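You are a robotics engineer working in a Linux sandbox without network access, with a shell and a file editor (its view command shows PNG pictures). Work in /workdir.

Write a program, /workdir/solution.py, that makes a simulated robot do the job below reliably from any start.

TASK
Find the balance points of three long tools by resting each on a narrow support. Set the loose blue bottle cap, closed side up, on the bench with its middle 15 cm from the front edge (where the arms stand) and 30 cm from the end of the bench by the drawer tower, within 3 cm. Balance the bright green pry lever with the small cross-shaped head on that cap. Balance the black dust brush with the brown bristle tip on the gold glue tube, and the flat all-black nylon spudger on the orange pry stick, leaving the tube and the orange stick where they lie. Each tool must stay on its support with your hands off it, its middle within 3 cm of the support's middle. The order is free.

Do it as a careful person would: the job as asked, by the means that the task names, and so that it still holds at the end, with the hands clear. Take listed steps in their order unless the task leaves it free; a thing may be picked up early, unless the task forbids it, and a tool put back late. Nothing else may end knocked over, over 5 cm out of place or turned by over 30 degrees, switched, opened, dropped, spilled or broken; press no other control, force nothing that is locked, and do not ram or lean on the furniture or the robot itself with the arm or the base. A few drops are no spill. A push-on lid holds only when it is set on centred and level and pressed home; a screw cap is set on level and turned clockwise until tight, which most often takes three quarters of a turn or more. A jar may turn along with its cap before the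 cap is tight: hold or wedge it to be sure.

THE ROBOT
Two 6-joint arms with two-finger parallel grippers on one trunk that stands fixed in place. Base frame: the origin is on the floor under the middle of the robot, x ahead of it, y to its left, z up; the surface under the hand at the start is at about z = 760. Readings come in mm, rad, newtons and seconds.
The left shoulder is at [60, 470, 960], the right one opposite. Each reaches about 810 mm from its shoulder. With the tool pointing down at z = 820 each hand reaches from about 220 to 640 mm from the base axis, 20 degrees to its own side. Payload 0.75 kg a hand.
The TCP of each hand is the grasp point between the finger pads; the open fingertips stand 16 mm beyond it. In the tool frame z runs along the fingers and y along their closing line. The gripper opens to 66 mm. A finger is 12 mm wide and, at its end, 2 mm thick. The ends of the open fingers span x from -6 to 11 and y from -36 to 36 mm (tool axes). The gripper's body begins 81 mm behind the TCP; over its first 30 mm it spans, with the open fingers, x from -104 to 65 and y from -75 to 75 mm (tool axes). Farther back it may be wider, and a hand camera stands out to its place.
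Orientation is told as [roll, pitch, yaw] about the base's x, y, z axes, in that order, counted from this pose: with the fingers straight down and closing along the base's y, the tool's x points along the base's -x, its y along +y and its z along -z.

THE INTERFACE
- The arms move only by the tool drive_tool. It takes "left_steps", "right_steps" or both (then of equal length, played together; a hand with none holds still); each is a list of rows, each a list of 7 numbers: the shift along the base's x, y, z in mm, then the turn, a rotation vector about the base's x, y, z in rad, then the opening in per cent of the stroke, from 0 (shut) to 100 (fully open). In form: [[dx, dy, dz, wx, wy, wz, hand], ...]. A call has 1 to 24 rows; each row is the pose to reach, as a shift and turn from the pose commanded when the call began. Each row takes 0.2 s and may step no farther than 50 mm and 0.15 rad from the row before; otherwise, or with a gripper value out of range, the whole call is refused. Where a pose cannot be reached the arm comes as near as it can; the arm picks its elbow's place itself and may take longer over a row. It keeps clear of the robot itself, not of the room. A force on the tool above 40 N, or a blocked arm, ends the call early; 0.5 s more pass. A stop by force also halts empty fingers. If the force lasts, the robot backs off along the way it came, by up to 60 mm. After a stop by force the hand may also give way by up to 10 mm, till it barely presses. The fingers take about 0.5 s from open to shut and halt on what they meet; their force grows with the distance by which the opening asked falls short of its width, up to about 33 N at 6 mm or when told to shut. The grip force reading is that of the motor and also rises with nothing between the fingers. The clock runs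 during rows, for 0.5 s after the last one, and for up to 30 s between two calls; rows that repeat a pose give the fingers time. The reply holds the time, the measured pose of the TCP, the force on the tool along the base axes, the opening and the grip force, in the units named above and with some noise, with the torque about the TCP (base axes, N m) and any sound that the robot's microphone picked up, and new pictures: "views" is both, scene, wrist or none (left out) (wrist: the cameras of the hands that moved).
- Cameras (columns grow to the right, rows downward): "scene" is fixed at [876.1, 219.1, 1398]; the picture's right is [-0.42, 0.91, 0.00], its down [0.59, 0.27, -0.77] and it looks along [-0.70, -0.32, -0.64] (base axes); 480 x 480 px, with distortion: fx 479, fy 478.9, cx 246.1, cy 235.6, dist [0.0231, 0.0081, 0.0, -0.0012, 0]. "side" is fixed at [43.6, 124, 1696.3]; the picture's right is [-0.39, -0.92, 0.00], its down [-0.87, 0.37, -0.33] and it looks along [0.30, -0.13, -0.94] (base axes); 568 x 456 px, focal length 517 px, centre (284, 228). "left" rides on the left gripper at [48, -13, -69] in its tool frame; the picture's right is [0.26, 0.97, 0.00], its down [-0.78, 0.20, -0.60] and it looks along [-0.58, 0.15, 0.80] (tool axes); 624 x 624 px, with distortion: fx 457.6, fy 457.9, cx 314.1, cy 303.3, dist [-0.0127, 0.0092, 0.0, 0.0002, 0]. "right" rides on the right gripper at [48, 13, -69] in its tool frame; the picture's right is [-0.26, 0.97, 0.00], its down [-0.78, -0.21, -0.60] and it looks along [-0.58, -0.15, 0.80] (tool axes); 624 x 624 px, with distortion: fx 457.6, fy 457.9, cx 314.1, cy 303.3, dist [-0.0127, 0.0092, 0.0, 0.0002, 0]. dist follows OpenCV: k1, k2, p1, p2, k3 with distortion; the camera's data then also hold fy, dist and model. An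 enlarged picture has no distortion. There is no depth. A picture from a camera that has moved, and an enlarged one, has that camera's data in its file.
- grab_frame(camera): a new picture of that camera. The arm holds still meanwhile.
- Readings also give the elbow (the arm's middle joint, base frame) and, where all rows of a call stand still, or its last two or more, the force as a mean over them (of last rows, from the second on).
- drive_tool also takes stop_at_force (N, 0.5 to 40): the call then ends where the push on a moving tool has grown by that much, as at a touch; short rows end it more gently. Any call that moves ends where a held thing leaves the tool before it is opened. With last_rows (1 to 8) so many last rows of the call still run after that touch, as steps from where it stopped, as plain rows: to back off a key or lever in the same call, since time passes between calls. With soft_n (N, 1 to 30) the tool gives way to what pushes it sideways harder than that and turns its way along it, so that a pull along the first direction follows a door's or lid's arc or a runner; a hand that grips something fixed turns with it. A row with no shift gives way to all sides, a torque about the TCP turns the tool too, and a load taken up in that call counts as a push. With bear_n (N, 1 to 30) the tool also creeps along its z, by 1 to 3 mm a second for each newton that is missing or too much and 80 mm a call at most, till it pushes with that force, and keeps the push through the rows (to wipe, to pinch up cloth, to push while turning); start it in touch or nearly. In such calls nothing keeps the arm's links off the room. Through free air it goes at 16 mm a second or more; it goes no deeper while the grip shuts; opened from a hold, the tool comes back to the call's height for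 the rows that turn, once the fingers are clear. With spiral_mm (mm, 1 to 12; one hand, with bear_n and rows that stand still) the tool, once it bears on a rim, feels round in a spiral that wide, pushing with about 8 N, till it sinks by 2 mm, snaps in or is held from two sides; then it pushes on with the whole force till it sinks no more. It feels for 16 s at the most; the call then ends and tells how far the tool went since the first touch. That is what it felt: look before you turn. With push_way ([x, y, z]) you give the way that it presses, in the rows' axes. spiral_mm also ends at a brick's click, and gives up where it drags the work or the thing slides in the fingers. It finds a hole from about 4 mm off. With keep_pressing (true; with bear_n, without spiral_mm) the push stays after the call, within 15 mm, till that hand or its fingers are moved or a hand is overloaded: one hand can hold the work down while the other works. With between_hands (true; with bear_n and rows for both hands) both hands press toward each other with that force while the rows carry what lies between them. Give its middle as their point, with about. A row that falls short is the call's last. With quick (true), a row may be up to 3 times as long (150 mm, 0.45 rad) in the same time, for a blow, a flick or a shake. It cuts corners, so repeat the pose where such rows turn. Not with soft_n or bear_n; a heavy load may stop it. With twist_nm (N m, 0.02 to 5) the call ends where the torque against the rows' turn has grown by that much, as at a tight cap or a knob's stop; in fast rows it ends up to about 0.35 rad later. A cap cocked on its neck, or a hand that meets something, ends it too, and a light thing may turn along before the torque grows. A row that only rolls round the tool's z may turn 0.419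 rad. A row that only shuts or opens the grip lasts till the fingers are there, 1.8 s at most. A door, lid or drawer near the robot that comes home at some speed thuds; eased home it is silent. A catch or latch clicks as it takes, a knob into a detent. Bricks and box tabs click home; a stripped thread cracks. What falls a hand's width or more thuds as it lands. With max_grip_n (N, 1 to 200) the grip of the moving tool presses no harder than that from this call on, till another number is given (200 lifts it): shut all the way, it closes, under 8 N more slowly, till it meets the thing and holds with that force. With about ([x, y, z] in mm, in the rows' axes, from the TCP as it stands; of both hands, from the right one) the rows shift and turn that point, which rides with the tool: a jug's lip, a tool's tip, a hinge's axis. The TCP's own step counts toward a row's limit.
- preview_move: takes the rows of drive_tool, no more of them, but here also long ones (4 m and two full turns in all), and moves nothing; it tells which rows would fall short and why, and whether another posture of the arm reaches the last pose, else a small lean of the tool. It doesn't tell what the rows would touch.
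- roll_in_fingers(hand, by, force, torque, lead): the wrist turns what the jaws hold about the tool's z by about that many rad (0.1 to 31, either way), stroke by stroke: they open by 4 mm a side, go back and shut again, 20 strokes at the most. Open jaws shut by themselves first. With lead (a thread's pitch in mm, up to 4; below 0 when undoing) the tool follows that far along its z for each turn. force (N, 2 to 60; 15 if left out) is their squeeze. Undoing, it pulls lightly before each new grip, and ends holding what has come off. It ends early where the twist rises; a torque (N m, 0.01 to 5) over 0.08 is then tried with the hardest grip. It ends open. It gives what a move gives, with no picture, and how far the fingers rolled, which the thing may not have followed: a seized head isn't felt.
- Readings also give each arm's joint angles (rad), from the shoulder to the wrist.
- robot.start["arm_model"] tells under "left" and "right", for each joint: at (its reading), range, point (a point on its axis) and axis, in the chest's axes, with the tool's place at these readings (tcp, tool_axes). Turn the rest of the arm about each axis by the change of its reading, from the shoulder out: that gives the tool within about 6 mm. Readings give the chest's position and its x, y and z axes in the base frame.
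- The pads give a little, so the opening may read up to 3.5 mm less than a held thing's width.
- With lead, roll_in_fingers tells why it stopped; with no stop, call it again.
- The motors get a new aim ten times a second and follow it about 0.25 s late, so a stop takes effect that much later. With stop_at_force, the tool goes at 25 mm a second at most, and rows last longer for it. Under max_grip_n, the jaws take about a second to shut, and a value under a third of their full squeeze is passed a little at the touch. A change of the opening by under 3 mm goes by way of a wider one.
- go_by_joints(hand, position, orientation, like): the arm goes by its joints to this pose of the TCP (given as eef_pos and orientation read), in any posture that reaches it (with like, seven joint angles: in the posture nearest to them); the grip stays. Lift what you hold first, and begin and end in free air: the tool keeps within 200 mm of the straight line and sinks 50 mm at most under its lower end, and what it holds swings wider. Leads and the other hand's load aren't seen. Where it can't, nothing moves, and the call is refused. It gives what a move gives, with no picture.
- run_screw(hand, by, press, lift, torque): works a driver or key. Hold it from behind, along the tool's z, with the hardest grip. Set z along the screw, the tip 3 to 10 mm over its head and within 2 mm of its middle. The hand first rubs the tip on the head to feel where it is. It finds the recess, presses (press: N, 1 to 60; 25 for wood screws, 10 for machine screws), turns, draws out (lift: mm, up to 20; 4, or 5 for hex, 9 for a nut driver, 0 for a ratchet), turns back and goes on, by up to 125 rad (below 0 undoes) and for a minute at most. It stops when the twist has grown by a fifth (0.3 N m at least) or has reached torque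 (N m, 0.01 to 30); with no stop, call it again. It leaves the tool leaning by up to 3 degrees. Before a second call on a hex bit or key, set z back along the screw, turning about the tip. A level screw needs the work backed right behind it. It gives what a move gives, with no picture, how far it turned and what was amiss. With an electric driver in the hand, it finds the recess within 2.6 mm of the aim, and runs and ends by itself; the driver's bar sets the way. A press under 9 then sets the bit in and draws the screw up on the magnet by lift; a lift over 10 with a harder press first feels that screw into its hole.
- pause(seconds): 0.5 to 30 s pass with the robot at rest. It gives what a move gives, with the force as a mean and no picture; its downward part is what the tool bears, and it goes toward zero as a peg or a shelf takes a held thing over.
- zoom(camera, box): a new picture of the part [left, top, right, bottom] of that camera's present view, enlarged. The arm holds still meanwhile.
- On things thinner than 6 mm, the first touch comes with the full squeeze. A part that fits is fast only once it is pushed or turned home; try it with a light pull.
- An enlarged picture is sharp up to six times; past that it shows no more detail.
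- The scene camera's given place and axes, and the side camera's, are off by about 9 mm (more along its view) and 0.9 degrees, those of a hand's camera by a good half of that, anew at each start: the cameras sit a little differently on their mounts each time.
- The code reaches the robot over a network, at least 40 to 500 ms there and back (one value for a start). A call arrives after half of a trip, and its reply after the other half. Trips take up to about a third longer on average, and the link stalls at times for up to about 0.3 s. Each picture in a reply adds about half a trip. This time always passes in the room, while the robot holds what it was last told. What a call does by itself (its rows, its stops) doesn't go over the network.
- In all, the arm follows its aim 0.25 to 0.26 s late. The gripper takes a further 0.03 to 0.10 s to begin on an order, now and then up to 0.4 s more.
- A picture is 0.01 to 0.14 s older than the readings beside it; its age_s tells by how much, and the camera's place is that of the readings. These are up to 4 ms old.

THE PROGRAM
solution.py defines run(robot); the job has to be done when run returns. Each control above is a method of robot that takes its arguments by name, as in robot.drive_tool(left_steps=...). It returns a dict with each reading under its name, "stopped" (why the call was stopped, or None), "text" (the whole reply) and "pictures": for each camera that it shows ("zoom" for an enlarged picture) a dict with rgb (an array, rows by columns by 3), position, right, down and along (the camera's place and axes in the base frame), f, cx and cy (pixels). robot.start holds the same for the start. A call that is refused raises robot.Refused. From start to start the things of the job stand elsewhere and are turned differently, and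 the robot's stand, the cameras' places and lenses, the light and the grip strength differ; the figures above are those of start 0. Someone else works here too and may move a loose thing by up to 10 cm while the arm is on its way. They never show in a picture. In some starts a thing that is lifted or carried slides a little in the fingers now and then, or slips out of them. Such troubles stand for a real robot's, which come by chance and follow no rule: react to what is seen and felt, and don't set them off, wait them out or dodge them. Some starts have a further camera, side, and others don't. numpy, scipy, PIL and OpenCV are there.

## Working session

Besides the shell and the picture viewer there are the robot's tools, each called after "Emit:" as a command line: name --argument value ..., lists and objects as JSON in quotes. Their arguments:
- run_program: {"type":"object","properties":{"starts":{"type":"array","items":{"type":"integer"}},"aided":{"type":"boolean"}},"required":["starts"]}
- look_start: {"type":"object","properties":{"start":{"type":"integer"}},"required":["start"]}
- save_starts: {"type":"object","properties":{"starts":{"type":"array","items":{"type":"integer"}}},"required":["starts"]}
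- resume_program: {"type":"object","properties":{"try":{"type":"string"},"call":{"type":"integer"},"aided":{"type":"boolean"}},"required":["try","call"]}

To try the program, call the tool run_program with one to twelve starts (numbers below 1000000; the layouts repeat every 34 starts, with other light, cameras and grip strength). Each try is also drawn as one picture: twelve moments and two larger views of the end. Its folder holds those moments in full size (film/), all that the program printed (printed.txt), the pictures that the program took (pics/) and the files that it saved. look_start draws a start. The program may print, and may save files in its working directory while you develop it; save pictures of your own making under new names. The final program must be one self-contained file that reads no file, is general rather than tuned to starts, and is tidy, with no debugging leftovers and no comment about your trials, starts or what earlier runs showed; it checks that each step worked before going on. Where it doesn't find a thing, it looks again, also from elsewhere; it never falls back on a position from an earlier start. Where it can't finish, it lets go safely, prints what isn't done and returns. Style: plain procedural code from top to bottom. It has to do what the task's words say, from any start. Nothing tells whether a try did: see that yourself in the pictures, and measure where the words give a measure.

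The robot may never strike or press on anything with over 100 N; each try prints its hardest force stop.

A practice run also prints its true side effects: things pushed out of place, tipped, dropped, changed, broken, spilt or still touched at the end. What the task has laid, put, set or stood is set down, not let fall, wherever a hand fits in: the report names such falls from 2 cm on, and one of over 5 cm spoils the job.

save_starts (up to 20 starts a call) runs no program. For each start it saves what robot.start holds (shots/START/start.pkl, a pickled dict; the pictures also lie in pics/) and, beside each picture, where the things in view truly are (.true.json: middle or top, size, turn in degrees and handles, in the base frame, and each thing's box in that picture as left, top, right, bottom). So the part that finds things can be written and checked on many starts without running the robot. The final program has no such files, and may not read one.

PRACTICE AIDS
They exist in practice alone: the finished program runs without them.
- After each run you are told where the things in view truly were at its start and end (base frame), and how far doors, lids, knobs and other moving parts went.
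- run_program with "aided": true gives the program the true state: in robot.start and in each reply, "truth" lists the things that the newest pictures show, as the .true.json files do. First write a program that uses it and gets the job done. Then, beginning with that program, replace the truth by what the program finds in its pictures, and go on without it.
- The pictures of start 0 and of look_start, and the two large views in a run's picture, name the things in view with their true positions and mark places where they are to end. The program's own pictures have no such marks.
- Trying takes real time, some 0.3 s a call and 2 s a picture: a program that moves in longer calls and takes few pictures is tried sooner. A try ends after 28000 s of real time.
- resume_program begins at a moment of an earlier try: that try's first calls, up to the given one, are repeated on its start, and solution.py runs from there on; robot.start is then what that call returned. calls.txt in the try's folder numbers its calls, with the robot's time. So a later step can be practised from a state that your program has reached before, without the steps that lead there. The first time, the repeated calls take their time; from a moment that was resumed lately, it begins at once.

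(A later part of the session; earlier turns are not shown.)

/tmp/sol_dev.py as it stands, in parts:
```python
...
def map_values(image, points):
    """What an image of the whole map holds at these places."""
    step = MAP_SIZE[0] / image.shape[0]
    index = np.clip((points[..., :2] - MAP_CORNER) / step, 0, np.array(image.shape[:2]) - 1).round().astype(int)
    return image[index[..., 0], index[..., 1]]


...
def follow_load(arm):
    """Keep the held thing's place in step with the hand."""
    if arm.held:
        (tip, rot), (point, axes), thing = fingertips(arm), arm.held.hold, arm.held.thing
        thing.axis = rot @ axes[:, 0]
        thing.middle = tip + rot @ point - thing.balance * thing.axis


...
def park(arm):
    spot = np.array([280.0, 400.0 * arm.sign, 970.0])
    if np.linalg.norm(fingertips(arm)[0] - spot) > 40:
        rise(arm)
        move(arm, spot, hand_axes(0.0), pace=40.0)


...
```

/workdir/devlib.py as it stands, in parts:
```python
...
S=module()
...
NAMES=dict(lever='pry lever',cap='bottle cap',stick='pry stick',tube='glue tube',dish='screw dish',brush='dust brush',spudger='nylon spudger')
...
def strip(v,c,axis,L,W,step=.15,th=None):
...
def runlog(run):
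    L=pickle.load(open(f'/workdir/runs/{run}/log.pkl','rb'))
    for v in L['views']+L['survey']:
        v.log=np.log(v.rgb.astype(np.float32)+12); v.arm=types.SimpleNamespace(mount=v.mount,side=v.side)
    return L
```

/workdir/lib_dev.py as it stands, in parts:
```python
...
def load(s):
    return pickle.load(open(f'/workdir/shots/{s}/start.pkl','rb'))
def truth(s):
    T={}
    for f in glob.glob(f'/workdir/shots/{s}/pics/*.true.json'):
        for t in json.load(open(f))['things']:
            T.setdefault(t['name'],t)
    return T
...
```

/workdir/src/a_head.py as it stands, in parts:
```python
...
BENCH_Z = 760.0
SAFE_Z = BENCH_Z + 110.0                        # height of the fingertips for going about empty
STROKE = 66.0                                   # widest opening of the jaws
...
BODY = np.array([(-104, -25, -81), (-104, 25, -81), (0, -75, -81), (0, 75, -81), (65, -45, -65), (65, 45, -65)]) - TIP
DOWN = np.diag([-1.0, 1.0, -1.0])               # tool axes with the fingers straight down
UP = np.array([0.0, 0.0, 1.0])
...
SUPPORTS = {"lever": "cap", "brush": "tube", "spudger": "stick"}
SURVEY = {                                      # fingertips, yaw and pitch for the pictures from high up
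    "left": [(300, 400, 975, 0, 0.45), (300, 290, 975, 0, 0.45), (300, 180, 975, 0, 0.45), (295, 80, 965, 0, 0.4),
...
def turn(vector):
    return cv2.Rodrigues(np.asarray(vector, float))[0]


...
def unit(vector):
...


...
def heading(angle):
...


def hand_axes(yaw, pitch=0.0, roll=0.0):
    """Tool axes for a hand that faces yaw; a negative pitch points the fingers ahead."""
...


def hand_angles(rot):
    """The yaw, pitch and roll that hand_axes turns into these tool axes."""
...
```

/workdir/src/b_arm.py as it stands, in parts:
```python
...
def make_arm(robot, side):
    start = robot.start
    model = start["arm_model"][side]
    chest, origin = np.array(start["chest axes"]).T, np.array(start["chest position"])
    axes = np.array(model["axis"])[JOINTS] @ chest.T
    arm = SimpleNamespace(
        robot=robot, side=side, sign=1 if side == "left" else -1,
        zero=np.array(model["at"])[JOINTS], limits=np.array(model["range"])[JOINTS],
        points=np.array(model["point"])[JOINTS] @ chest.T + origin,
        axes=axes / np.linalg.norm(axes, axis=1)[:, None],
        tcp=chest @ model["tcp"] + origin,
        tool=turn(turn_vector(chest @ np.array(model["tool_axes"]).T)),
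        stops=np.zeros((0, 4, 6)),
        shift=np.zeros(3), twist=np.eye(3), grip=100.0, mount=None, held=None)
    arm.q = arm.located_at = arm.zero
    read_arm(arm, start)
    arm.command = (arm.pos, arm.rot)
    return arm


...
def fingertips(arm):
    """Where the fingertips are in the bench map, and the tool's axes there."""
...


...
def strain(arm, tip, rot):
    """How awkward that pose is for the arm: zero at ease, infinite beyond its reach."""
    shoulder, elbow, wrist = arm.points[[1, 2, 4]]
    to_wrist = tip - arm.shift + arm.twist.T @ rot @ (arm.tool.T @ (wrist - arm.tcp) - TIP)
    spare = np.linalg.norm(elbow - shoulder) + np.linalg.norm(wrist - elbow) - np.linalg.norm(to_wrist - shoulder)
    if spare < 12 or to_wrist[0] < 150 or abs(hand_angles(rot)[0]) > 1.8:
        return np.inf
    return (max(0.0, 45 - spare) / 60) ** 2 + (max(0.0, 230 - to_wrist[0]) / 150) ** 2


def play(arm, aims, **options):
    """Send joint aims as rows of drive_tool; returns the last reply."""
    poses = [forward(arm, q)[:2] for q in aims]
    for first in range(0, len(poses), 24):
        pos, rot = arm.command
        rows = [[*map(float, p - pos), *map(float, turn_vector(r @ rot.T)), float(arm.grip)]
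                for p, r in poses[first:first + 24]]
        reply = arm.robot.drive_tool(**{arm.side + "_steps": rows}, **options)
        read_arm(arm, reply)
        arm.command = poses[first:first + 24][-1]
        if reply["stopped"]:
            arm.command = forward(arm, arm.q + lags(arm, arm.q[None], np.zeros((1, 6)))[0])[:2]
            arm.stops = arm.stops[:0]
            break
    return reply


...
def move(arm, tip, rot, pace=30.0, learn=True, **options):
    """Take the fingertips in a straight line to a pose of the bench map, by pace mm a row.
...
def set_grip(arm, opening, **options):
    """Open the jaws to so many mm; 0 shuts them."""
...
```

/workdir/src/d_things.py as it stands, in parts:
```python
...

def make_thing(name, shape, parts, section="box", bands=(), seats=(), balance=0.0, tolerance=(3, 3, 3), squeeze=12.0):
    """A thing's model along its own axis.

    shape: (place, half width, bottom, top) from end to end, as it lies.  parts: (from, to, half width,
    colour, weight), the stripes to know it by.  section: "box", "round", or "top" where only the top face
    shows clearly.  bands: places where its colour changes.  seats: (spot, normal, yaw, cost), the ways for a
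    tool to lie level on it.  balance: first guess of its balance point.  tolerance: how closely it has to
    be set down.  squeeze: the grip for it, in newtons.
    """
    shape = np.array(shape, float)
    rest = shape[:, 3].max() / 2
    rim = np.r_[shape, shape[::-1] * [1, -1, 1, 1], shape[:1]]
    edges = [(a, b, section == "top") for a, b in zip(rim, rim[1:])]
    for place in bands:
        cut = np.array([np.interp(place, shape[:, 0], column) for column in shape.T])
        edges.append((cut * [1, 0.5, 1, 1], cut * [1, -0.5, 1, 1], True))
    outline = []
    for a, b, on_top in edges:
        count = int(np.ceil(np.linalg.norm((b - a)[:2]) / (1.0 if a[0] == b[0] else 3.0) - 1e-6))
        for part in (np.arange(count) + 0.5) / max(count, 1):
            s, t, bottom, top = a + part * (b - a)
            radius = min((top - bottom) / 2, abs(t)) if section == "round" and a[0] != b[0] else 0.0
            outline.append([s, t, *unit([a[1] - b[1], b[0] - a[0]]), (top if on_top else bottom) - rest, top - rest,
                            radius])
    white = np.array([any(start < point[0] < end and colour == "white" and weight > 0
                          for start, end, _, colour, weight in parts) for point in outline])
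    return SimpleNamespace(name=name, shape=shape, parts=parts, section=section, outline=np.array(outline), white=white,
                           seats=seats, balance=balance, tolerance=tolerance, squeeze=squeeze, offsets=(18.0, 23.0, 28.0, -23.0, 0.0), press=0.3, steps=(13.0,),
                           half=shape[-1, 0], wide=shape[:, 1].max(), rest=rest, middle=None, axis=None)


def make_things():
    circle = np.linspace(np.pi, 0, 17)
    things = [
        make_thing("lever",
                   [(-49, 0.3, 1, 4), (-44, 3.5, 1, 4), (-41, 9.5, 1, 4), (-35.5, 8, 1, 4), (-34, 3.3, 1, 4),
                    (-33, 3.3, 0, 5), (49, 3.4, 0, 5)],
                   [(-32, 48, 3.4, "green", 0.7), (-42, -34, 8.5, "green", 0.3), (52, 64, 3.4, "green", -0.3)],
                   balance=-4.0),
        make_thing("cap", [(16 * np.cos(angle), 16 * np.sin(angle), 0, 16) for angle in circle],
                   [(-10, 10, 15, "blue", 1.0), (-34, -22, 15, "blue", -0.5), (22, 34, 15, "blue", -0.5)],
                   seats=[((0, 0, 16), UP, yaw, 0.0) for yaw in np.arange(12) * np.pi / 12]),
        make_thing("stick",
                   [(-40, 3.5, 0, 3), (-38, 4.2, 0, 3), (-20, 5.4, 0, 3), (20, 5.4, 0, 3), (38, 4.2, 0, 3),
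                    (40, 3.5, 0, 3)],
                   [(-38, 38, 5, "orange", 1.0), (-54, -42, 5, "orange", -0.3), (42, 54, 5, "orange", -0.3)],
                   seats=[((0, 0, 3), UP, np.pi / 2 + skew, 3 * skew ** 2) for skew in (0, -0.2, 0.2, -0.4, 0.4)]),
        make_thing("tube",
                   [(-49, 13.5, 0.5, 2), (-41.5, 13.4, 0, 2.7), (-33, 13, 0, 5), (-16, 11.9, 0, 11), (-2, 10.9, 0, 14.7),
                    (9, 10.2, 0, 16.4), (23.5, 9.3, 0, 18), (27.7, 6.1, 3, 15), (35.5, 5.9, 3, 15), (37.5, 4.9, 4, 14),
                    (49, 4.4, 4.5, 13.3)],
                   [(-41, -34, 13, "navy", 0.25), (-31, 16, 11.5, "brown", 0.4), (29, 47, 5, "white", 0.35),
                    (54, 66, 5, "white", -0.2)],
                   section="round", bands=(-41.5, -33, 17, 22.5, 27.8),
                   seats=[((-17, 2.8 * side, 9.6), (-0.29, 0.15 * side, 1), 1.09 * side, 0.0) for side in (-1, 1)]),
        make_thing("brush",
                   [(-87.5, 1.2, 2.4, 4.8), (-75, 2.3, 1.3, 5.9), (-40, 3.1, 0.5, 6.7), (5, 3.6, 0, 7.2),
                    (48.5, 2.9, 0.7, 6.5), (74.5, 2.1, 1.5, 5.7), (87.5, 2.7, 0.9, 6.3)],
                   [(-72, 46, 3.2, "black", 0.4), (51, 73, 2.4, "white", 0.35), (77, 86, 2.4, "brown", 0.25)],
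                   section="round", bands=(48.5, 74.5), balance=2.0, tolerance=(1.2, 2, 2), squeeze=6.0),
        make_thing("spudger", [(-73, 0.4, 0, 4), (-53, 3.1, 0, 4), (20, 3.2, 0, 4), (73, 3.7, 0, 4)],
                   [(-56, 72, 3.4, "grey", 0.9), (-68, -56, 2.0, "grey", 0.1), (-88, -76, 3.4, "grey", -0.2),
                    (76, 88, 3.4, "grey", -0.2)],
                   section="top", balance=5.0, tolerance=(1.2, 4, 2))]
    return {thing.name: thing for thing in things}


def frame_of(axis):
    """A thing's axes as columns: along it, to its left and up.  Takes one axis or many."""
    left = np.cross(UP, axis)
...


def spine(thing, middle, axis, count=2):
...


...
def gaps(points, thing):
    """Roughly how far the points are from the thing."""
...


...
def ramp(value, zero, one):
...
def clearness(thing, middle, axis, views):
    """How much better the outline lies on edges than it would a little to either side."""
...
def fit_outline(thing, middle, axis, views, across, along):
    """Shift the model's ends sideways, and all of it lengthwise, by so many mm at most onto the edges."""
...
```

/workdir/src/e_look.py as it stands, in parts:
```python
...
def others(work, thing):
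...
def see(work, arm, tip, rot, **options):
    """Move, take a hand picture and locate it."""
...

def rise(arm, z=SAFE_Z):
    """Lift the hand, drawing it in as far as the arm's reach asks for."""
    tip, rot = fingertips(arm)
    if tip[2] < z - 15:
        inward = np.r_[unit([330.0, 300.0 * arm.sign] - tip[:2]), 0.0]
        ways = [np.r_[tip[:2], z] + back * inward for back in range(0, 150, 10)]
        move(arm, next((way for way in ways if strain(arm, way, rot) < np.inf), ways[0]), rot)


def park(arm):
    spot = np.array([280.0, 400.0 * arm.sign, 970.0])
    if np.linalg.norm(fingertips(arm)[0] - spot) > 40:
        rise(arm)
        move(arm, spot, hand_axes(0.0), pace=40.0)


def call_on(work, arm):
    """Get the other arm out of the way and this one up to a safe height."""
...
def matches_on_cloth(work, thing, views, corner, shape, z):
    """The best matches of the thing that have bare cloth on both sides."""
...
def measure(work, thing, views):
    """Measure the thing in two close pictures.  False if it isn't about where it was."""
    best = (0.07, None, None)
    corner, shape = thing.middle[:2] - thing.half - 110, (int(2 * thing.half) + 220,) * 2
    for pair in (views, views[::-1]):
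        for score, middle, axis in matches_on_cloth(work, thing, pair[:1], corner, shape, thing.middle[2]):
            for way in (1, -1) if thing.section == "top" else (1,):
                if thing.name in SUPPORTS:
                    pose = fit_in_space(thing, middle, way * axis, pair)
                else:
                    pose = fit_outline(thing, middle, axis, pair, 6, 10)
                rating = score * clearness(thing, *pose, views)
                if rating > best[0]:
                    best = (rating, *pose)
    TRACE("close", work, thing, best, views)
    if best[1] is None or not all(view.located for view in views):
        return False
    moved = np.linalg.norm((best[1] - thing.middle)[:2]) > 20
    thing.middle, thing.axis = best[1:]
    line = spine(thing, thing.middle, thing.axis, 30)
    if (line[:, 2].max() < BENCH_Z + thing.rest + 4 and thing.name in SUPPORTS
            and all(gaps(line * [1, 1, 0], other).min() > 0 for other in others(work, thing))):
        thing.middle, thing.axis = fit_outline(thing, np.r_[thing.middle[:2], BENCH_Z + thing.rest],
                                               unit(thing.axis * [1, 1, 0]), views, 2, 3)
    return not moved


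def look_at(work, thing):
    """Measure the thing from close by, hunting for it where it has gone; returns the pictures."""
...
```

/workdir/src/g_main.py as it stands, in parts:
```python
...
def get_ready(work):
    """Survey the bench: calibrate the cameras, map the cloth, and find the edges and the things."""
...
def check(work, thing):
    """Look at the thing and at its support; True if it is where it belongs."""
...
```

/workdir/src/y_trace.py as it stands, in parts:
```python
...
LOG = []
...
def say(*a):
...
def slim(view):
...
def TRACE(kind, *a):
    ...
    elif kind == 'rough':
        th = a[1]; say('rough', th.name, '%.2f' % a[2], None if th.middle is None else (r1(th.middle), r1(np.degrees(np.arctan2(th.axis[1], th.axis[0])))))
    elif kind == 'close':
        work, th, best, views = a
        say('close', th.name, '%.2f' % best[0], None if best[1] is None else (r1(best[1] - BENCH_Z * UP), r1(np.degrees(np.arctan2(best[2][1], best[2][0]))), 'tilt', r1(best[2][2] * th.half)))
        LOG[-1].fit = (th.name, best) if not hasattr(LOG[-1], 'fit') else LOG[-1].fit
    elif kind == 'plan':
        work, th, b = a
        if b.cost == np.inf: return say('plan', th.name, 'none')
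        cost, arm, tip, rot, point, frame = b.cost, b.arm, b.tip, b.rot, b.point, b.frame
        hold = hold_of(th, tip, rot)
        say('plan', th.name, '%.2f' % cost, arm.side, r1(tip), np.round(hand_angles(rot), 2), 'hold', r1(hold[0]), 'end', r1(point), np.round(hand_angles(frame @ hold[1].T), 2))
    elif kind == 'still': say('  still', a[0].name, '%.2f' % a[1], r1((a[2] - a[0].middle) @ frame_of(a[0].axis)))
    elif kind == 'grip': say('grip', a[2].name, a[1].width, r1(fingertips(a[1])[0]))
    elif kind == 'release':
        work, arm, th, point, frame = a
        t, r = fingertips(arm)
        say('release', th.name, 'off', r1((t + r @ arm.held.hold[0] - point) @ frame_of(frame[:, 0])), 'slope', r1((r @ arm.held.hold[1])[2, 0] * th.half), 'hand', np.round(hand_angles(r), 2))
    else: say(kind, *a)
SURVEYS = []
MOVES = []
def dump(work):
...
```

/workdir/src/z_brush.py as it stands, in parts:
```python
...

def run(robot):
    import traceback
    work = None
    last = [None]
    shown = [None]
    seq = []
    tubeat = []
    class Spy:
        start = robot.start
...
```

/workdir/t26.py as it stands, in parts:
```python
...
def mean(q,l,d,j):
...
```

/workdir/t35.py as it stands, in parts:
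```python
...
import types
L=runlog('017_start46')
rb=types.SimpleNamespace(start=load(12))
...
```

View /workdir/v/show.png

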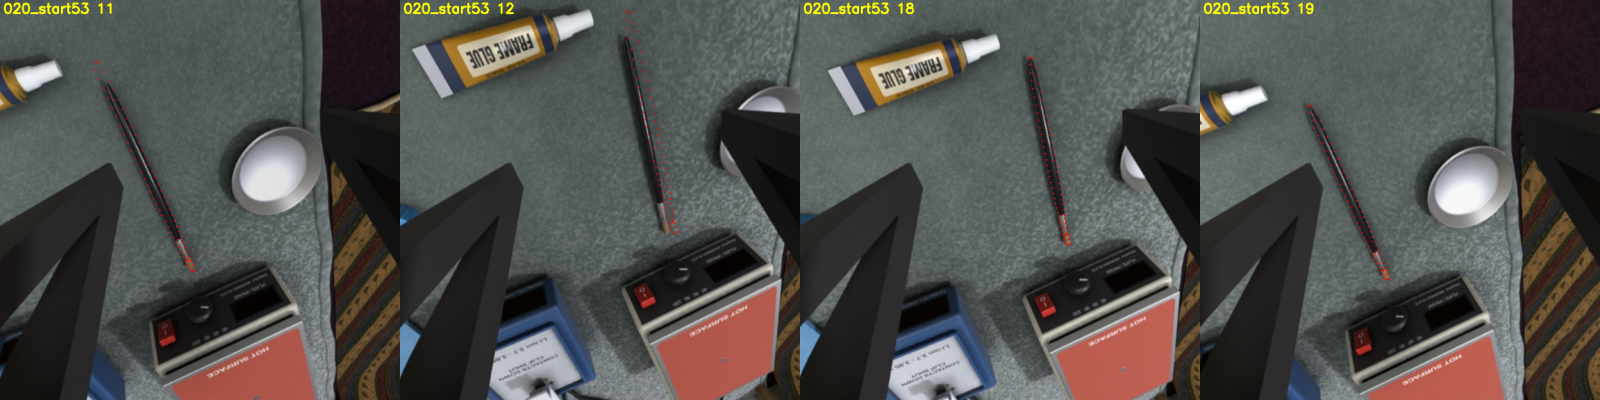

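```bash
cd /workdir && python - <<'EOF'
p='src/b_arm.py'; s=open(p).read()
s=s.replace('''    """How awkward that pose is for the arm: zero at ease, infinite beyond its reach."""''','''    """How awkward that pose is for the arm: zero at ease, infinite beyond its reach.

    With the elbow nearly straight, the joints' friction alone reads as a force that stops the arm.
    """''')
s=s.replace("if spare < 12 or","if spare < 22 or").replace("(max(0.0, 45 - spare) / 60) ** 2","(max(0.0, 60 - spare) / 45) ** 2")
open(p,'w').write(s)

p='src/e_look.py'; s=open(p).read()
a=s.index('def rise'); b=s.index('def park')
s=s[:a]+'''def above(arm, tip, rot, z):
    """The place at that height over tip, drawn in as far as the arm's reach asks for."""
    inward = np.r_[unit([330.0, 300.0 * arm.sign] - tip[:2]), 0.0]
    places = [np.r_[tip[:2], z] + back * inward for back in range(0, 150, 10)]
    return min(places, key=lambda place: strain(arm, place, rot) + np.linalg.norm(place - places[0]) / 80)


def rise(arm, z=SAFE_Z):
    tip, rot = fingertips(arm)
    if tip[2] < z - 15:
        move(arm, above(arm, tip, rot, z), rot)


'''+s[b:]
s=s.replace('''    for pair in (views, views[::-1]):
        for score, middle, axis in matches_on_cloth(work, thing, pair[:1], corner, shape, thing.middle[2]):''','''    z = min(thing.middle[2], BENCH_Z + 16.0)
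    for pair in (views, views[::-1]):
        for score, middle, axis in matches_on_cloth(work, thing, pair[:1], corner, shape, z):''')
s=s.replace('''    line = spine(thing, thing.middle, thing.axis, 30)
    if (line[:, 2].max() < BENCH_Z + thing.rest + 4 and thing.name in SUPPORTS
            and all(gaps(line * [1, 1, 0], other).min() > 0 for other in others(work, thing))):
        thing.middle, thing.axis = fit_outline(thing, np.r_[thing.middle[:2], BENCH_Z + thing.rest],
                                               unit(thing.axis * [1, 1, 0]), views, 2, 3)
    return not moved
''','''    line = spine(thing, thing.middle, thing.axis, 30)
    if thing.name in SUPPORTS and all(gaps(line * [1, 1, 0], other).min() > 0 for other in others(work, thing)):
        if line[:, 2].max() < BENCH_Z + thing.rest + 5:
            thing.middle, thing.axis = fit_outline(thing, np.r_[thing.middle[:2], BENCH_Z + thing.rest],
                                                   unit(thing.axis * [1, 1, 0]), views, 2, 3)
    return not moved
''')
open(p,'w').write(s)

p='src/d_things.py'; s=open(p).read()
a=s.index('def make_thing('); b=s.index('    shape = np.array(shape, float)')
s=s[:a]+'''def make_thing(name, shape, parts, section="box", bands=(), **handling):
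    """A thing's model along its own axis.

    shape: (place, half width, bottom, top) from end to end, as it lies.  parts: (from, to, half width,
    colour, weight), the stripes to know it by.  section: "box", "round", or "top" where only the top face
    shows clearly.  bands: places where its colour changes.  handling: what differs from HANDLING.
    """
'''+s[b:]
a=s.index('    return SimpleNamespace(name=name, shape=shape'); b=s.index('def make_things')
s=s[:a]+'''    return SimpleNamespace(name=name, shape=shape, parts=parts, section=section, outline=np.array(outline), white=white,
                           half=shape[-1, 0], wide=shape[:, 1].max(), rest=rest, middle=None, axis=None,
                           **{**HANDLING, **handling})


'''+s[b:]
s=s.replace("balance=-4.0),","balance=-4.0, nudge=12.0),")
s=s.replace("seats=[((0, 0, 16), UP, yaw, 0.0) for yaw in np.arange(12) * np.pi / 12]),","seats=[((0, 0, 16), UP, yaw, None, 0.0) for yaw in np.arange(12) * np.pi / 12], opening=54.0),")
s=s.replace("np.pi / 2 + skew, 3 * skew ** 2) for skew in (0, -0.2, 0.2, -0.4, 0.4)]),","np.pi / 2 + skew, None, 3 * skew ** 2)\n                          for skew in (0, -0.2, 0.2, -0.4, 0.4)]),")
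s=s.replace("1.09 * side, 0.0) for side in (-1, 1)]),","1.09 * side, -23.0, 0.0)\n                          for side in (-1, 1)]),")
s=s.replace("bands=(48.5, 74.5), balance=2.0, tolerance=(1.2, 2, 2), squeeze=6.0),","bands=(48.5, 74.5), balance=2.0, nudge=2.5, tolerance=(1.2, 2, 2), squeeze=6.0,\n                   press=0.7, release=(1.3, 4.6, 7.9, 13.0)),")
s=s.replace('section="top", balance=5.0, tolerance','section="top", balance=5.0, nudge=5.0, tolerance')
open(p,'w').write(s)

p='src/a_head.py'; s=open(p).read()
s=s.replace('''SURVEY = {''','''HANDLING = dict(
    seats=(),                                   # (spot, normal, yaw, hand's place or None, cost) for a tool on it
    balance=0.0,                                # first guess of its balance point, mm from its middle
    nudge=0.0,                                  # by how much to change that guess when it tips
    tolerance=(3.0, 3.0, 3.0),                  # how closely it has to be over its place, along, across and up
    opening=19.0,                               # of the jaws, to reach for it
    squeeze=12.0,                               # the grip for it, N
    press=0.3,                                  # how far past the touch it is lowered
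    release=(13.0,))                            # the steps by which the jaws let it go
SURVEY = {''')
open(p,'w').write(s)
EOF
cat > src/f_handle.py <<'EOF'


# ---------------------------------------------------------------- planning

def balance_point(thing):
    return thing.middle + thing.balance * thing.axis


def crowding(points, things):
    """A cost for the points coming near any of these things."""
    return sum(2 * ramp(gaps(points, thing).min(), 5.0, -1.0) for thing in things)


def hand_cost(work, arm, thing, tip, rot):
    """A cost for having the hand there: for the arm's reach, the fingers' room and the gripper's room."""
    cost = strain(arm, tip, rot)
    if cost < np.inf:
        fingers = np.array([(x, side * (thing.opening / 2 + 2 + 0.45 * up), -up)
                            for x in (-6, 2, 10) for side in (-1, 1) for up in (0, 8, 16)])
        body = tip + BODY @ rot.T
        cost += crowding(tip + fingers @ rot.T, others(work, thing))
        cost += 0.6 * ramp(map_values(work.room, body).min(), 30.0, 0.0) + 3 * ramp(body[:, 2].min() - BENCH_Z, 35, 20)
    return cost


def grasps(work, thing):
    """Ways to take hold of the thing, cheapest first.  The hand goes beside the balance point, to clear a support."""
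    if thing.name == "cap":
        ways = [(heading(yaw), 0.0) for yaw in np.arange(-1.2, 1.3, 0.3)]
    else:
        ways = product((thing.axis, -thing.axis), (-30.0, -23.0, 0.0, 23.0, 30.0))
    found = []
    for (ahead, offset), arm, pitch, roll in product(ways, work.arms, (0.15, 0, -0.15, -0.3, -0.42, -0.55), (0, -0.1, 0.1)):
        frame = frame_of(ahead)
        rot = frame @ hand_axes(0.0, pitch, roll)
        above_foot = 5 * abs(np.sin(pitch)) + 8 * abs(roll) + (3.0 if thing.name == "cap" else 0.0)
        tip = balance_point(thing) + offset * ahead + (above_foot - thing.rest) * frame[:, 2]
        tip[2] = max(tip[2], BENCH_Z + above_foot)
        cost = 2 * abs(pitch) + 80 * roll ** 2 + ((offset - 15) / 90) ** 2 + 0.05 * hand_angles(rot)[0] ** 2
        found.append(SimpleNamespace(cost=cost + hand_cost(work, arm, thing, tip, rot), arm=arm, tip=tip, rot=rot,
                                     grip=offset * ahead @ thing.axis))
    return sorted(found, key=lambda grasp: grasp.cost)


def make_place(thing, point, frame, cost=0.0, grip=None, support=None):
    """A place for the thing's balance point and axes, with points all over its foot there.

    grip tells where along the thing the hand has to be, if that matters.
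    """
    foot = [(s - thing.balance, side * np.interp(s, *thing.shape[:, :2].T), -thing.rest)
            for s in np.linspace(-thing.half, thing.half, 30) for side in (-1, 0, 1)]
    return SimpleNamespace(point=point, frame=frame, foot=point + foot @ frame.T, cost=cost, grip=grip, support=support)


def resting_places(work, thing):
    """The ways to set the thing down where it belongs."""
    if thing.name == "cap":
        return [make_place(thing, work.goal + thing.rest * UP, turn(yaw * UP)) for yaw in np.arange(24) * np.pi / 12]
    support = work.things[SUPPORTS[thing.name]]
    around = [other for other in others(work, thing) if other is not support]
    axes, places = frame_of(support.axis), []
    for (spot, normal, yaw, grip, cost), way in product(support.seats, (1, -1)):
        ahead, normal = way * axes @ heading(yaw), axes @ unit(normal)
        normal = unit(normal - (normal @ ahead) * ahead)
        place = make_place(thing, support.middle + axes @ spot - support.rest * UP + thing.rest * normal,
                           np.c_[ahead, np.cross(normal, ahead), normal], cost, grip and way * grip, support)
        place.cost += crowding(place.foot, around) + ramp(map_values(work.room, place.foot).min(), 12, 0)
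        places.append(place)
    return places


def spare_places(work, thing, near, apart=0.0):
    """Free spots of the bench near that point, but so many mm apart from it.

    A round thing is laid down a little rolled, so that it comes to lie on one of its flats.
    """
    arm = min(work.arms, key=lambda arm: strain(arm, near, DOWN))
    roll = -0.2 * arm.sign if thing.section == "round" else 0.0
    places = []
    for x, y, yaw, way in product(range(-90, 91, 30), range(-210, 211, 30), (-0.5, 0.0, 0.5), (1, -1)):
        point = np.r_[near[:2] + (x, y), BENCH_Z + thing.rest]
        place = make_place(thing, point, turn(yaw * UP) @ turn([roll, 0, 0]) * [way, way, 1])
        room = min([gaps(place.foot, other).min() for other in others(work, thing)] + [*map_values(work.room, place.foot)])
        place.cost = (strain(arm, point, DOWN) + np.hypot(x, y) / 600 + 3 * ramp(room, 30, 0)
                      + 0.5 * (1 - map_values(work.bench.bare, place.foot).mean()))
        if ((place.foot - work.goal) @ work.inward).min() > -135 and np.linalg.norm(place.foot - near, axis=1).min() > apart:
            places.append(place)
    return places


def hold_of(thing, tip, rot):
    """The thing's balance point and axes in the tool frame, once the jaws have centred and squared it."""
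    point = rot.T @ (balance_point(thing) - tip) * [1, 0, 1]
    ahead = unit(np.cross(rot[:, 1], UP)) if thing.name == "cap" else thing.axis
    ahead = unit(rot.T @ ahead * [1, 0, 1])
    left = np.array([0.0, -np.sign(ahead[0]), 0.0])
    return point, np.c_[ahead, left, np.cross(ahead, left)]


def hand_for(hold, point, frame):
    """Fingertips and tool axes that put the held thing's balance point and axes there."""
    rot = frame @ hold[1].T
    return point - rot @ hold[0], rot


def plan(work, thing, places):
    """The best grasp together with the best of these places for it, as (cost, grasp, place)."""
    best = (np.inf, None, None)
    places = sorted(places, key=lambda place: place.cost)
    for grasp in grasps(work, thing):
        hold = hold_of(thing, grasp.tip, grasp.rot)
        for place in places:
            cost = grasp.cost + place.cost
            if cost >= best[0]:
                break
            if place.grip is None or abs(place.grip - grasp.grip) < 2:
                tip, rot = hand_for(hold, place.point, place.frame)
                cost += 0.05 * (hand_angles(rot) - hand_angles(grasp.rot))[0] ** 2 + hand_cost(work, grasp.arm, thing, tip, rot)
                if cost < best[0]:
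                    best = (cost, grasp, place)
    TRACE("plan", work, thing, best)
    return best


# ---------------------------------------------------------------- handling

def is_still_there(thing, view):
    middle, axis = fit_outline(thing, thing.middle, thing.axis, [view], 3.0, 3.0 if thing.name == "cap" else 0.0)
    clear = clearness(thing, middle, axis, [view])
    TRACE("still", thing, clear, middle, axis)
    return clear > 0.15


def pick_up(work, thing, grasp):
    """Go down on the thing by sight and shut the jaws on it."""
    arm, tip, rot = grasp.arm, grasp.tip, grasp.rot
    call_on(work, arm)
    arm.grip = 100.0 * thing.opening / STROKE
    move(arm, above(arm, tip, rot, SAFE_Z), rot)
    for height, pace in ((45.0, 20.0), (20.0 if thing.name == "cap" else 11.0, 10.0)):
        if not is_still_there(thing, see(work, arm, tip + height * UP, rot, pace=pace)):
            raise RuntimeError("the %s isn't where it was" % thing.name)
    if abs((fingertips(arm)[0] - tip) @ rot[:, 1]) > 1.5:
        move(arm, tip + height * UP, rot)
    see(work, arm, tip - 0.5 * UP, rot, pace=3.0, learn=False)
    for _ in range(2):
        if fingertips(arm)[0][2] > tip[2] + 1.0:
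            see(work, arm, tip - 1.0 * UP, rot, pace=2.0, learn=False)
    set_grip(arm, 0.0, max_grip_n=thing.squeeze)
    TRACE("grip", work, arm, thing)
    width = 2 * np.interp(0.0, thing.shape[:, 0], thing.shape[:, 1])
    if not width - 4.0 < arm.width < width + 3.0:
        raise RuntimeError("the jaws missed the %s" % thing.name)
    tip, rot = fingertips(arm)
    hold = hold_of(thing, tip, rot)
    arm.held = SimpleNamespace(thing=thing, hold=hold, taken_from=make_place(thing, tip + rot @ hold[0], rot @ hold[1]))


def carry_height(work, thing, start, end):
    """How high the thing's underside has to go to pass over whatever lies near its way."""
    way = np.linspace(start, end, 30) * [1, 1, 0]
    tops = [spine(other, other.middle, other.axis)[:, 2].max() + other.rest for other in others(work, thing)
            if gaps(way, other).min() < thing.half + 35]
    if map_values(work.room, way).min() < thing.half + 10:
        tops.append(BENCH_Z + 15)
    return max(max(tops + [BENCH_Z + 4, end[2] - thing.rest]) + 11.0, start[2] - thing.rest)


def let_go(arm, steps=HANDLING["release"]):
    """Open the jaws by these steps and draw the fingers straight back.

    After a first small step the jaws still fence a round thing in, till it has settled.
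    """
    arm.held, width = None, arm.width
    for step in steps:
        set_grip(arm, width + step)
    tip, rot = fingertips(arm)
    move(arm, tip + 30 * unit(UP - (UP @ rot[:, 1]) * rot[:, 1]), rot, pace=8.0, learn=False)


def set_down(work, arm, place):
    """Carry the held thing to the place, lower it there by sight and let go."""
    thing, hold, start = arm.held.thing, arm.held.hold, balance_point(arm.held.thing)
    height = carry_height(work, thing, start, place.point) + thing.rest
    tip, rot = fingertips(arm)
    see(work, arm, tip + (height - start[2]) * UP, rot, pace=6.0, learn=False)
    view = see(work, arm, *hand_for(hold, np.r_[place.point[:2], height], place.frame), pace=15.0)
    if place.support and not is_still_there(place.support, view):
        raise RuntimeError("the %s isn't where it was" % place.support.name)
    for _ in range(4 if place.support else 1):
        tip, rot = hand_for(hold, place.point + 4.0 * UP, place.frame)
        see(work, arm, tip, rot, pace=5.0)
        if np.all(np.abs((fingertips(arm)[0] - tip) @ frame_of(place.frame[:, 0])) < thing.tolerance):
            break
    for _ in range(3):
        tip, rot = hand_for(hold, place.point - thing.press * UP, place.frame)
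        see(work, arm, tip, rot, pace=1.5, learn=False)
        if fingertips(arm)[0][2] < tip[2] + 0.7:
            break
    TRACE("release", work, arm, thing, place.point, place.frame)
    let_go(arm, thing.release if place.support else HANDLING["release"])


def carry(work, thing, places):
    """Take the thing to the best of these places; returns that."""
    cost, grasp, place = plan(work, thing, places)
    if cost == np.inf:
        raise RuntimeError("no arm can take the %s to its place" % thing.name)
    pick_up(work, thing, grasp)
    set_down(work, grasp.arm, place)
    return place


def back_out(work):
    """After a mishap, put back what is still held, open the jaws and lift the hands."""
    for arm in work.arms:
        if arm.held and arm.width > 2.0:
            set_down(work, arm, arm.held.taken_from)
        elif arm.grip == 0:
            let_go(arm)
        rise(arm)
EOF
python - <<'EOF'
p='/workdir/src/y_trace.py'; s=open(p).read()
s=s.replace("""        if b.cost == np.inf: return say('plan', th.name, 'none')
        cost, arm, tip, rot, point, frame = b.cost, b.arm, b.tip, b.rot, b.point, b.frame
""","""        if b[0] == np.inf: return say('plan', th.name, 'none')
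        cost, arm, tip, rot, point, frame = b[0], b[1].arm, b[1].tip, b[1].rot, b[2].point, b[2].frame
""")
open(p,'w').write(s)
p='/workdir/src/g_main.py'; s=open(p).read()
s+='''

def clear_the_way(work, thing, place):
    """Lay aside the loose tools that lie on the thing or where it has to go."""
    for name in SUPPORTS:
        tool = work.things[name]
        if tool is not thing and tool.middle is not None and name not in work.done:
            on_top = crowding(spine(tool, tool.middle - tool.rest * UP, tool.axis, 30), [thing]) > 1 and tool.middle[2] > thing.middle[2]
            if on_top or crowding(place.foot, [tool]) > 1:
                look_at(work, tool)
                carry(work, tool, spare_places(work, tool, place.point, thing.half + 30))
                look_at(work, tool)


def bring(work, thing):
    """Take the thing where it belongs, by way of a free spot if it needs a better grasp.  True if it stays there.

    The six-sided brush only keeps still on the tube's slope if it was taken up lying on one of its flats.
    """
    cost, _, place = plan(work, thing, resting_places(work, thing))
    place = place or resting_places(work, thing)[0]
    clear_the_way(work, thing, place)
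    if thing.name == "brush" or cost > 1.2 and thing.name != "cap":
        carry(work, thing, spare_places(work, thing, place.point))
        check(work, thing)
    place = carry(work, thing, resting_places(work, thing))
    if check(work, thing):
        return True
    if place.support and np.linalg.norm((balance_point(thing) - place.point)[:2]) < 4:
        if thing.nudge * thing.axis[2] > 0:
            thing.nudge *= -1 if thing.balance == make_things()[thing.name].balance else -0.5
        thing.balance += thing.nudge
        TRACE("NUDGE", thing.name, thing.balance)
    return False


def see_to(work, name):
    """Look at the thing and bring it into place if it isn't.  True if that wasn't needed."""
    thing, seen = work.things[name], False
    work.done.discard(name)
    for attempt in range(5):
        try:
            if not seen and check(work, thing) or bring(work, thing):
                work.done.add(name)
                return attempt == 0 and not seen
            seen = True
        except (RuntimeError, work.arms[0].robot.Refused) as trouble:
            print(trouble)
            TRACE("TROUBLE", trouble)
            seen = False
            back_out(work)
    return False
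'''
open(p,'w').write(s)
EOF
```

```text
(no output)
```

```bash
cd /workdir && python - <<'EOF'
p='/workdir/src/g_main.py'; s=open(p).read()
s=s[:s.index('def clear_the_way')]
s+='''def clear_the_way(work, thing, place):
    """Lay aside the tools that lie on the thing or where it has to go."""
    for tool in others(work, thing):
        if tool.name in SUPPORTS:
            foot = spine(tool, tool.middle - tool.rest * UP, tool.axis, 30)
            if crowding(place.foot, [tool]) > 1 or (crowding(foot, [thing]) > 1 and tool.middle[2] > thing.middle[2]):
                look_at(work, tool)
                carry(work, tool, spare_places(work, tool, place.point, thing.half + 30))


def bring(work, thing):
    """Take the thing where it belongs, by way of a free spot if it needs a better grasp; returns the place.

    The six-sided brush only keeps still on the tube's slope if it was taken up from one of its flats.
    """
    places = resting_places(work, thing)
    cost, _, place = plan(work, thing, places)
    place = place or places[0]
    clear_the_way(work, thing, place)
    if thing.name == "brush" or (cost > 1.5 and thing.name != "cap"):
        carry(work, thing, spare_places(work, thing, place.point))
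        look_at(work, thing)
    return carry(work, thing, resting_places(work, thing))


def rethink_balance(thing, place):
    """If the tool has tipped just where it was set, its balance point lies toward the low end."""
    if np.linalg.norm((balance_point(thing) - place.point)[:2]) < 4:
        way = -np.sign(thing.axis[2])
        if way == -thing.tipped:
            thing.nudge /= 2
        thing.balance += way * thing.nudge
        thing.tipped = way
        TRACE("NUDGE", thing.name, thing.balance)


def see_to(work, thing):
    """Bring the thing into place until it is seen to stay there.  True if it was there already."""
    place = None
    for attempt in range(ATTEMPTS + 1):
        try:
            back_out(work)
            thing.done = False
            if check(work, thing):
                thing.done = True
                return attempt == 0
            if place:
                rethink_balance(thing, place)
            if attempt < ATTEMPTS:
                place = bring(work, thing)
        except (RuntimeError, work.robot.Refused) as trouble:
            print("%s: %s" % (thing.name, trouble))
            TRACE("TROUBLE", trouble)
            place = None
    return False


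def stand_down(work):
    """Let go of everything and get both hands clear."""
    for step in (back_out, lambda work: [let_go(arm) for arm in work.arms if arm.held], lambda work: call_on(work, None)):
        try:
            step(work)
        except (RuntimeError, work.robot.Refused) as trouble:
            print(trouble)


def run(robot):
    work = SimpleNamespace(robot=robot, arms=[make_arm(robot, "left"), make_arm(robot, "right")], things=make_things())
    jobs = [work.things[name] for name in JOBS]
    try:
        get_ready(work)
        for _ in range(3):
            if all([see_to(work, thing) for thing in jobs]):
                break
    except (RuntimeError, robot.Refused) as trouble:
        print(trouble)
    try:
        back_out(work)
    except (RuntimeError, robot.Refused) as trouble:
        print(trouble)
    for arm in work.arms:
        try:
            if arm.held:
                let_go(arm)
            park(arm)
        except (RuntimeError, robot.Refused) as trouble:
            print(trouble)
    for thing in jobs:
        if not thing.done:
            print("not done:", JOBS[thing.name])
    TRACE("end", work)
'''
a=s.index('def stand_down'); b=s.index('def run(')
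s=s[:a]+s[b:]
open(p,'w').write(s)

p='src/a_head.py'; s=open(p).read()
s=s.replace('''HANDLING = dict(''','''JOBS = {"brush": "the dust brush on the glue tube", "spudger": "the spudger on the pry stick",
        "cap": "the bottle cap in its place", "lever": "the pry lever on the bottle cap"}
ATTEMPTS = 4                                    # at one thing, before turning to the next
HANDLING = dict(''')
open(p,'w').write(s)
p='src/d_things.py'; s=open(p).read()
s=s.replace("middle=None, axis=None,\n                           **{","middle=None, axis=None,\n                           tipped=0, done=False, **{")
open(p,'w').write(s)
p='src/f_handle.py'; s=open(p).read()
s=s.replace('''    for arm in work.arms:
        if arm.held and arm.width > 2.0:''','''    for arm in work.arms:
        follow_load(arm)
        if arm.held and arm.width > 2.0:''')
open(p,'w').write(s)
p='src/b_arm.py'; s=open(p).read()
s=s.replace("grip=100.0, mount=None, held=None)","grip=100.0, mount=None, held=None, bend=22.0)")
s=s.replace("""    spare = np.linalg.norm(elbow - shoulder) + np.linalg.norm(wrist - elbow) - np.linalg.norm(to_wrist - shoulder)
    if spare < 22 or""","""    reach = np.linalg.norm(elbow - shoulder) + np.linalg.norm(wrist - elbow) - arm.bend
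    spare = reach - np.linalg.norm(to_wrist - shoulder)
    if spare < 0 or""").replace("(max(0.0, 60 - spare) / 45) ** 2","(max(0.0, 38 - spare) / 45) ** 2")
s=s.replace("""            arm.stops = arm.stops[:0]
""","""            arm.stops = arm.stops[:0]
            if "force" in reply["stopped"] and arm.q[2] < 1.0:
                arm.bend += 10.0
""")
open(p,'w').write(s)
p='src/y_trace.py'; s=open(p).read()
s=s.replace("    else: say(kind, *a)","    elif kind == 'end': dump(a[0])\n    else: say(kind, *a)")
open(p,'w').write(s)
EOF
cat > src/z_main.py <<'EOF'


real_run = run
def run(robot):
    import traceback
    class Spy:
        start = robot.start
        Refused = robot.Refused
        def drive_tool(self, **k):
            r = robot.drive_tool(**k)
            if r['stopped']: say('STOPPED', r['time_s'], r['stopped'][:200])
            for line in r['text'].split('\n'):
                if not line.startswith(('time_s', 'left_', 'right_', 'chest')) and 'pic' not in line and line.strip() and not r['stopped']: say('TEXT', r['time_s'], line[:200])
            return r
    try:
        real_run(Spy())
    except Exception:
        traceback.print_exc()
        pickle.dump(dict(views=LOG, moves=MOVES, survey=[slim(v) for v in SURVEYS]), open('log.pkl', 'wb'))
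EOF
cat > t37.py <<'EOF'
# offline planning over all layouts from the true start places
from devlib import *
import types,json
L=runlog('017_start46')
bare=np.unpackbits(L['bare']).reshape(1200,2800).astype(bool)
for s in range(34):
    T=truth(s); rb=types.SimpleNamespace(start=load(s))
    work=types.SimpleNamespace(arms=[S.make_arm(rb,'left'),S.make_arm(rb,'right')],things=S.make_things(),room=np.full_like(L['room'],100),inward=np.array([1.,0,0]),bench=types.SimpleNamespace(bare=np.ones_like(bare)))
    ok=True
    for n,t in work.things.items():
        if NAMES[n] not in T: ok=False; print(s,'missing',n); break
        o=T[NAMES[n]]; t.middle=np.array(o['centre'],float); t.axis=S.heading(np.radians(o['yaw']+90))
    if not ok: continue
    work.goal=np.r_[work.things['tube'].middle[:2]-(31,107),760]
    line=[]
    for n in S.JOBS:
        t=work.things[n]; pl=S.resting_places(work,t); c,g,p=S.plan(work,t,pl)
        txt='%s %.1f'%(n[:2],c)
        if n=='brush' or (c>1.5 and n!='cap'):
            c,g,p=S.plan(work,t,S.spare_places(work,t,(p or pl[0]).point))
            txt+=' >%.1f %s p%.2f'%(c,g.arm.side[0],S.hand_angles(g.rot)[1]) if g else ' >NONE'
            if g: t.axis=p.frame[:,0]; t.middle=p.point-t.balance*t.axis
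            c,g,p=S.plan(work,t,S.resting_places(work,t)); txt+=' >%.1f'%c
        if g:
            txt+=' %s p%.2f g%d'%(g.arm.side[0],S.hand_angles(g.rot)[1],round(g.grip*np.sign(t.axis[0]))); t.axis=p.frame[:,0]; t.middle=p.point-t.balance*t.axis
        line.append(txt.replace('-0.00','0').replace('0.00','0'))
    print(s,' | '.join(line))
EOF
sed -n 1,30p lib_dev.py | head -30
```

```text
import pickle, json, glob, os, numpy as np, cv2
def load(s):
    return pickle.load(open(f'/workdir/shots/{s}/start.pkl','rb'))
def truth(s):
    T={}
    for f in glob.glob(f'/workdir/shots/{s}/pics/*.true.json'):
        for t in json.load(open(f))['things']:
            T.setdefault(t['name'],t)
    return T
def save(name, rgb):
    cv2.imwrite(name, cv2.cvtColor(np.ascontiguousarray(rgb), cv2.COLOR_RGB2BGR))
def grid(ims, cols, size=None):
    if size: ims=[cv2.resize(i,size,interpolation=cv2.INTER_AREA) for i in ims]
    h=max(i.shape[0] for i in ims); w=max(i.shape[1] for i in ims)
    rows=(len(ims)+cols-1)//cols
    G=np.zeros((rows*h,cols*w,3),np.uint8)
    for k,i in enumerate(ims):
        G[k//cols*h:k//cols*h+i.shape[0],k%cols*w:k%cols*w+i.shape[1]]=i
    return G
```

```bash
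cd /workdir && python -c "
from lib_dev import *
T=truth(0); print(T['dust brush']); print(T['glue tube'].keys())"
```

```text
{'name': 'dust brush', 'centre': [286.0, 107.0, 764.0], 'size': [7.0, 175.0, 8.0], 'yaw': -90.0, 'tilt': 0, 'foot_top_z': [760.0, 768.0], 'box': [225, 234, 262, 319]}
dict_keys(['name', 'centre', 'size', 'yaw', 'tilt', 'foot_top_z', 'box'])
```

```bash
cd /workdir && time python t37.py; rm -f trace.txt
```

```text
0 br 2.3 >0.6 l p0 >1.2 r p-0.15 g-23 | sp 0.0 l p0 g23 | ca 0.0 r p0 g0 | le 0.0 r p0 g30
1 br 1.2 >0.7 r p-0.15 >1.0 r p0.15 g23 | sp 0.1 l p0 g23 | ca 0.0 r p0 g0 | le 0.0 r p0 g30
2 br 1.4 >0.8 r p-0.15 >1.0 r p0.15 g23 | sp 0.0 l p0 g23 | ca 0.1 r p0 g0 | le 0.0 r p0 g30
3 br inf >2.1 l p-0.42 >1.0 r p0.15 g23 | sp 0.0 l p0 g23 | ca 0.1 r p0 g0 | le 0.0 r p0 g30
4 br 1.5 >0.9 l p-0.15 >1.2 r p-0.15 g-23 | sp 0.0 l p0 g23 | ca 0.0 r p0 g0 | le 0.0 r p0 g30
5 br 1.6 >1.3 r p-0.42 >1.0 r p0.15 g23 | sp 0.0 l p0 g23 | ca 0.0 r p0 g0 | le 0.0 r p0 g30
6 br 2.5 >2.1 l p-0.42 >1.0 r p0.15 g23 | sp 0.1 l p0 g23 | ca 0.1 r p0 g0 | le 0.0 r p0 g30
7 br inf >0.6 l p0 >1.2 r p-0.15 g-23 | sp 0.1 l p0 g23 | ca 0.0 r p0 g0 | le 0.0 r p0 g30
8 br 2.6 >0.4 l p0 >2.6 l p-0.30 g23 | sp 0.0 l p0 g23 | ca 0.7 r p-0.30 g0 | le 0.1 r p0 g30
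9 br 1.5 >1.1 r p-0.30 >1.0 r p0.15 g23 | sp 0.1 l p0 g23 | ca 0.1 r p0 g0 | le 0.0 r p0 g30
10 br 1.4 >0.5 l p0 >1.2 r p0.15 g23 | sp 0.0 l p0 g23 | ca 0.0 r p0 g0 | le 0.0 r p0 g30
11 br 2.7 >0.6 l p0 >1.2 r p-0.15 g-23 | sp 0.1 l p0 g23 | ca 0.0 r p0 g0 | le 0.0 r p0 g30
12 br 1.2 >0.2 r p0 >1.0 r p0.15 g23 | sp 0.1 l p0 g23 | ca 0.0 r p0 g0 | le 0.0 r p0 g30
13 br 2.0 >0.5 l p0 >1.2 r p0.15 g23 | sp 0.0 l p0 g23 | ca 0.0 r p0 g0 | le 0.0 r p0 g30
14 br 1.5 >1.1 r p-0.30 >1.0 r p0.15 g23 | sp 0.0 l p0 g23 | ca 0.0 r p0 g0 | le 0.0 r p0 g30
15 br 1.6 >1.3 r p-0.30 >1.0 r p0.15 g23 | sp 0.1 l p0 g23 | ca 0.1 r p0 g0 | le 0.0 r p0 g30
16 br 1.3 >0.7 r p0 >1.0 r p0.15 g23 | sp 0.0 l p0 g23 | ca 0.1 r p0 g0 | le 0.0 r p0 g30
17 br 1.2 >0.5 l p0 >1.2 r p0.15 g23 | sp 0.1 l p0 g23 | ca 0.0 r p0 g0 | le 0.0 r p0 g30
18 br inf >2.1 l p-0.42 >1.0 r p0.15 g23 | sp 0.0 l p0 g23 | ca 0.1 r p0 g0 | le 0.0 r p0 g30
19 br 1.5 >1.2 r p-0.30 >1.0 r p0.15 g23 | sp 0.0 l p0 g23 | ca 0.0 r p0 g0 | le 0.0 r p0 g30
20 br 1.0 >0.2 r p0 >1.0 r p0.15 g23 | sp 0.2 l p0 g23 | ca 0.1 r p0 g0 | le 0.0 r p0 g30
21 br 1.2 >0.6 r p0 >1.0 r p0.15 g23 | sp 0.1 l p0 g23 | ca 0.0 r p0 g0 | le 0.0 r p0 g30
22 br 1.0 >0.2 r p0 >1.0 r p0.15 g23 | sp 0.1 l p0 g23 | ca 0.0 r p0 g0 | le 0.0 r p0 g30
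23 br 1.2 >0.2 r p0 >1.0 r p0.15 g23 | sp 0.0 l p0 g23 | ca 0.0 r p0 g0 | le 0.0 r p0 g30
24 br 2.2 >2.0 r p-0.42 >1.0 r p0.15 g23 | sp 0.0 l p0 g23 | ca 0.1 r p0 g0 | le 0.0 r p0 g30
25 br 1.0 >0.2 r p0 >1.0 r p0.15 g23 | sp 0.1 l p0 g23 | ca 0.1 r p0 g0 | le 0.0 r p0 g30
26 br 1.6 >0.5 l p0 >1.2 r p0.15 g23 | sp 0.0 l p0 g23 | ca 0.0 r p0 g0 | le 0.0 r p0 g30
27 br 1.5 >1.2 r p-0.30 >1.0 r p0.15 g23 | sp 0.1 l p0 g23 | ca 0.0 r p0 g0 | le 0.0 r p0 g30
28 br 1.2 >0.6 r p0 >1.0 r p0.15 g23 | sp 0.1 l p0 g23 | ca 0.1 r p0 g0 | le 0.0 r p0 g30
29 br 1.6 >0.5 r p0 >1.0 r p0.15 g23 | sp 0.0 l p0 g23 | ca 0.0 r p0 g0 | le 0.0 r p0 g30
30 br 1.2 >0.2 r p0 >1.0 r p0.15 g23 | sp 0.3 l p0 g-23 | ca 0.0 r p0 g0 | le 0.0 r p0 g30
31 br inf >2.1 l p-0.42 >1.0 r p0.15 g23 | sp 0.0 l p0 g23 | ca 0.1 r p0 g0 | le 0.0 r p0 g30
32 br 1.5 >1.2 r p-0.30 >1.0 r p0.15 g23 | sp 0.0 l p0 g23 | ca 0.1 r p0 g0 | le 0.0 r p0 g30
33 br 1.9 >1.5 r p-0.42 >1.0 r p0.15 g23 | sp 0.0 l p0 g23 | ca 0.0 r p0 g0 | le 0.0 r p0 g30
real	0m47.657s
user	0m47.224s
sys	0m0.444s
```

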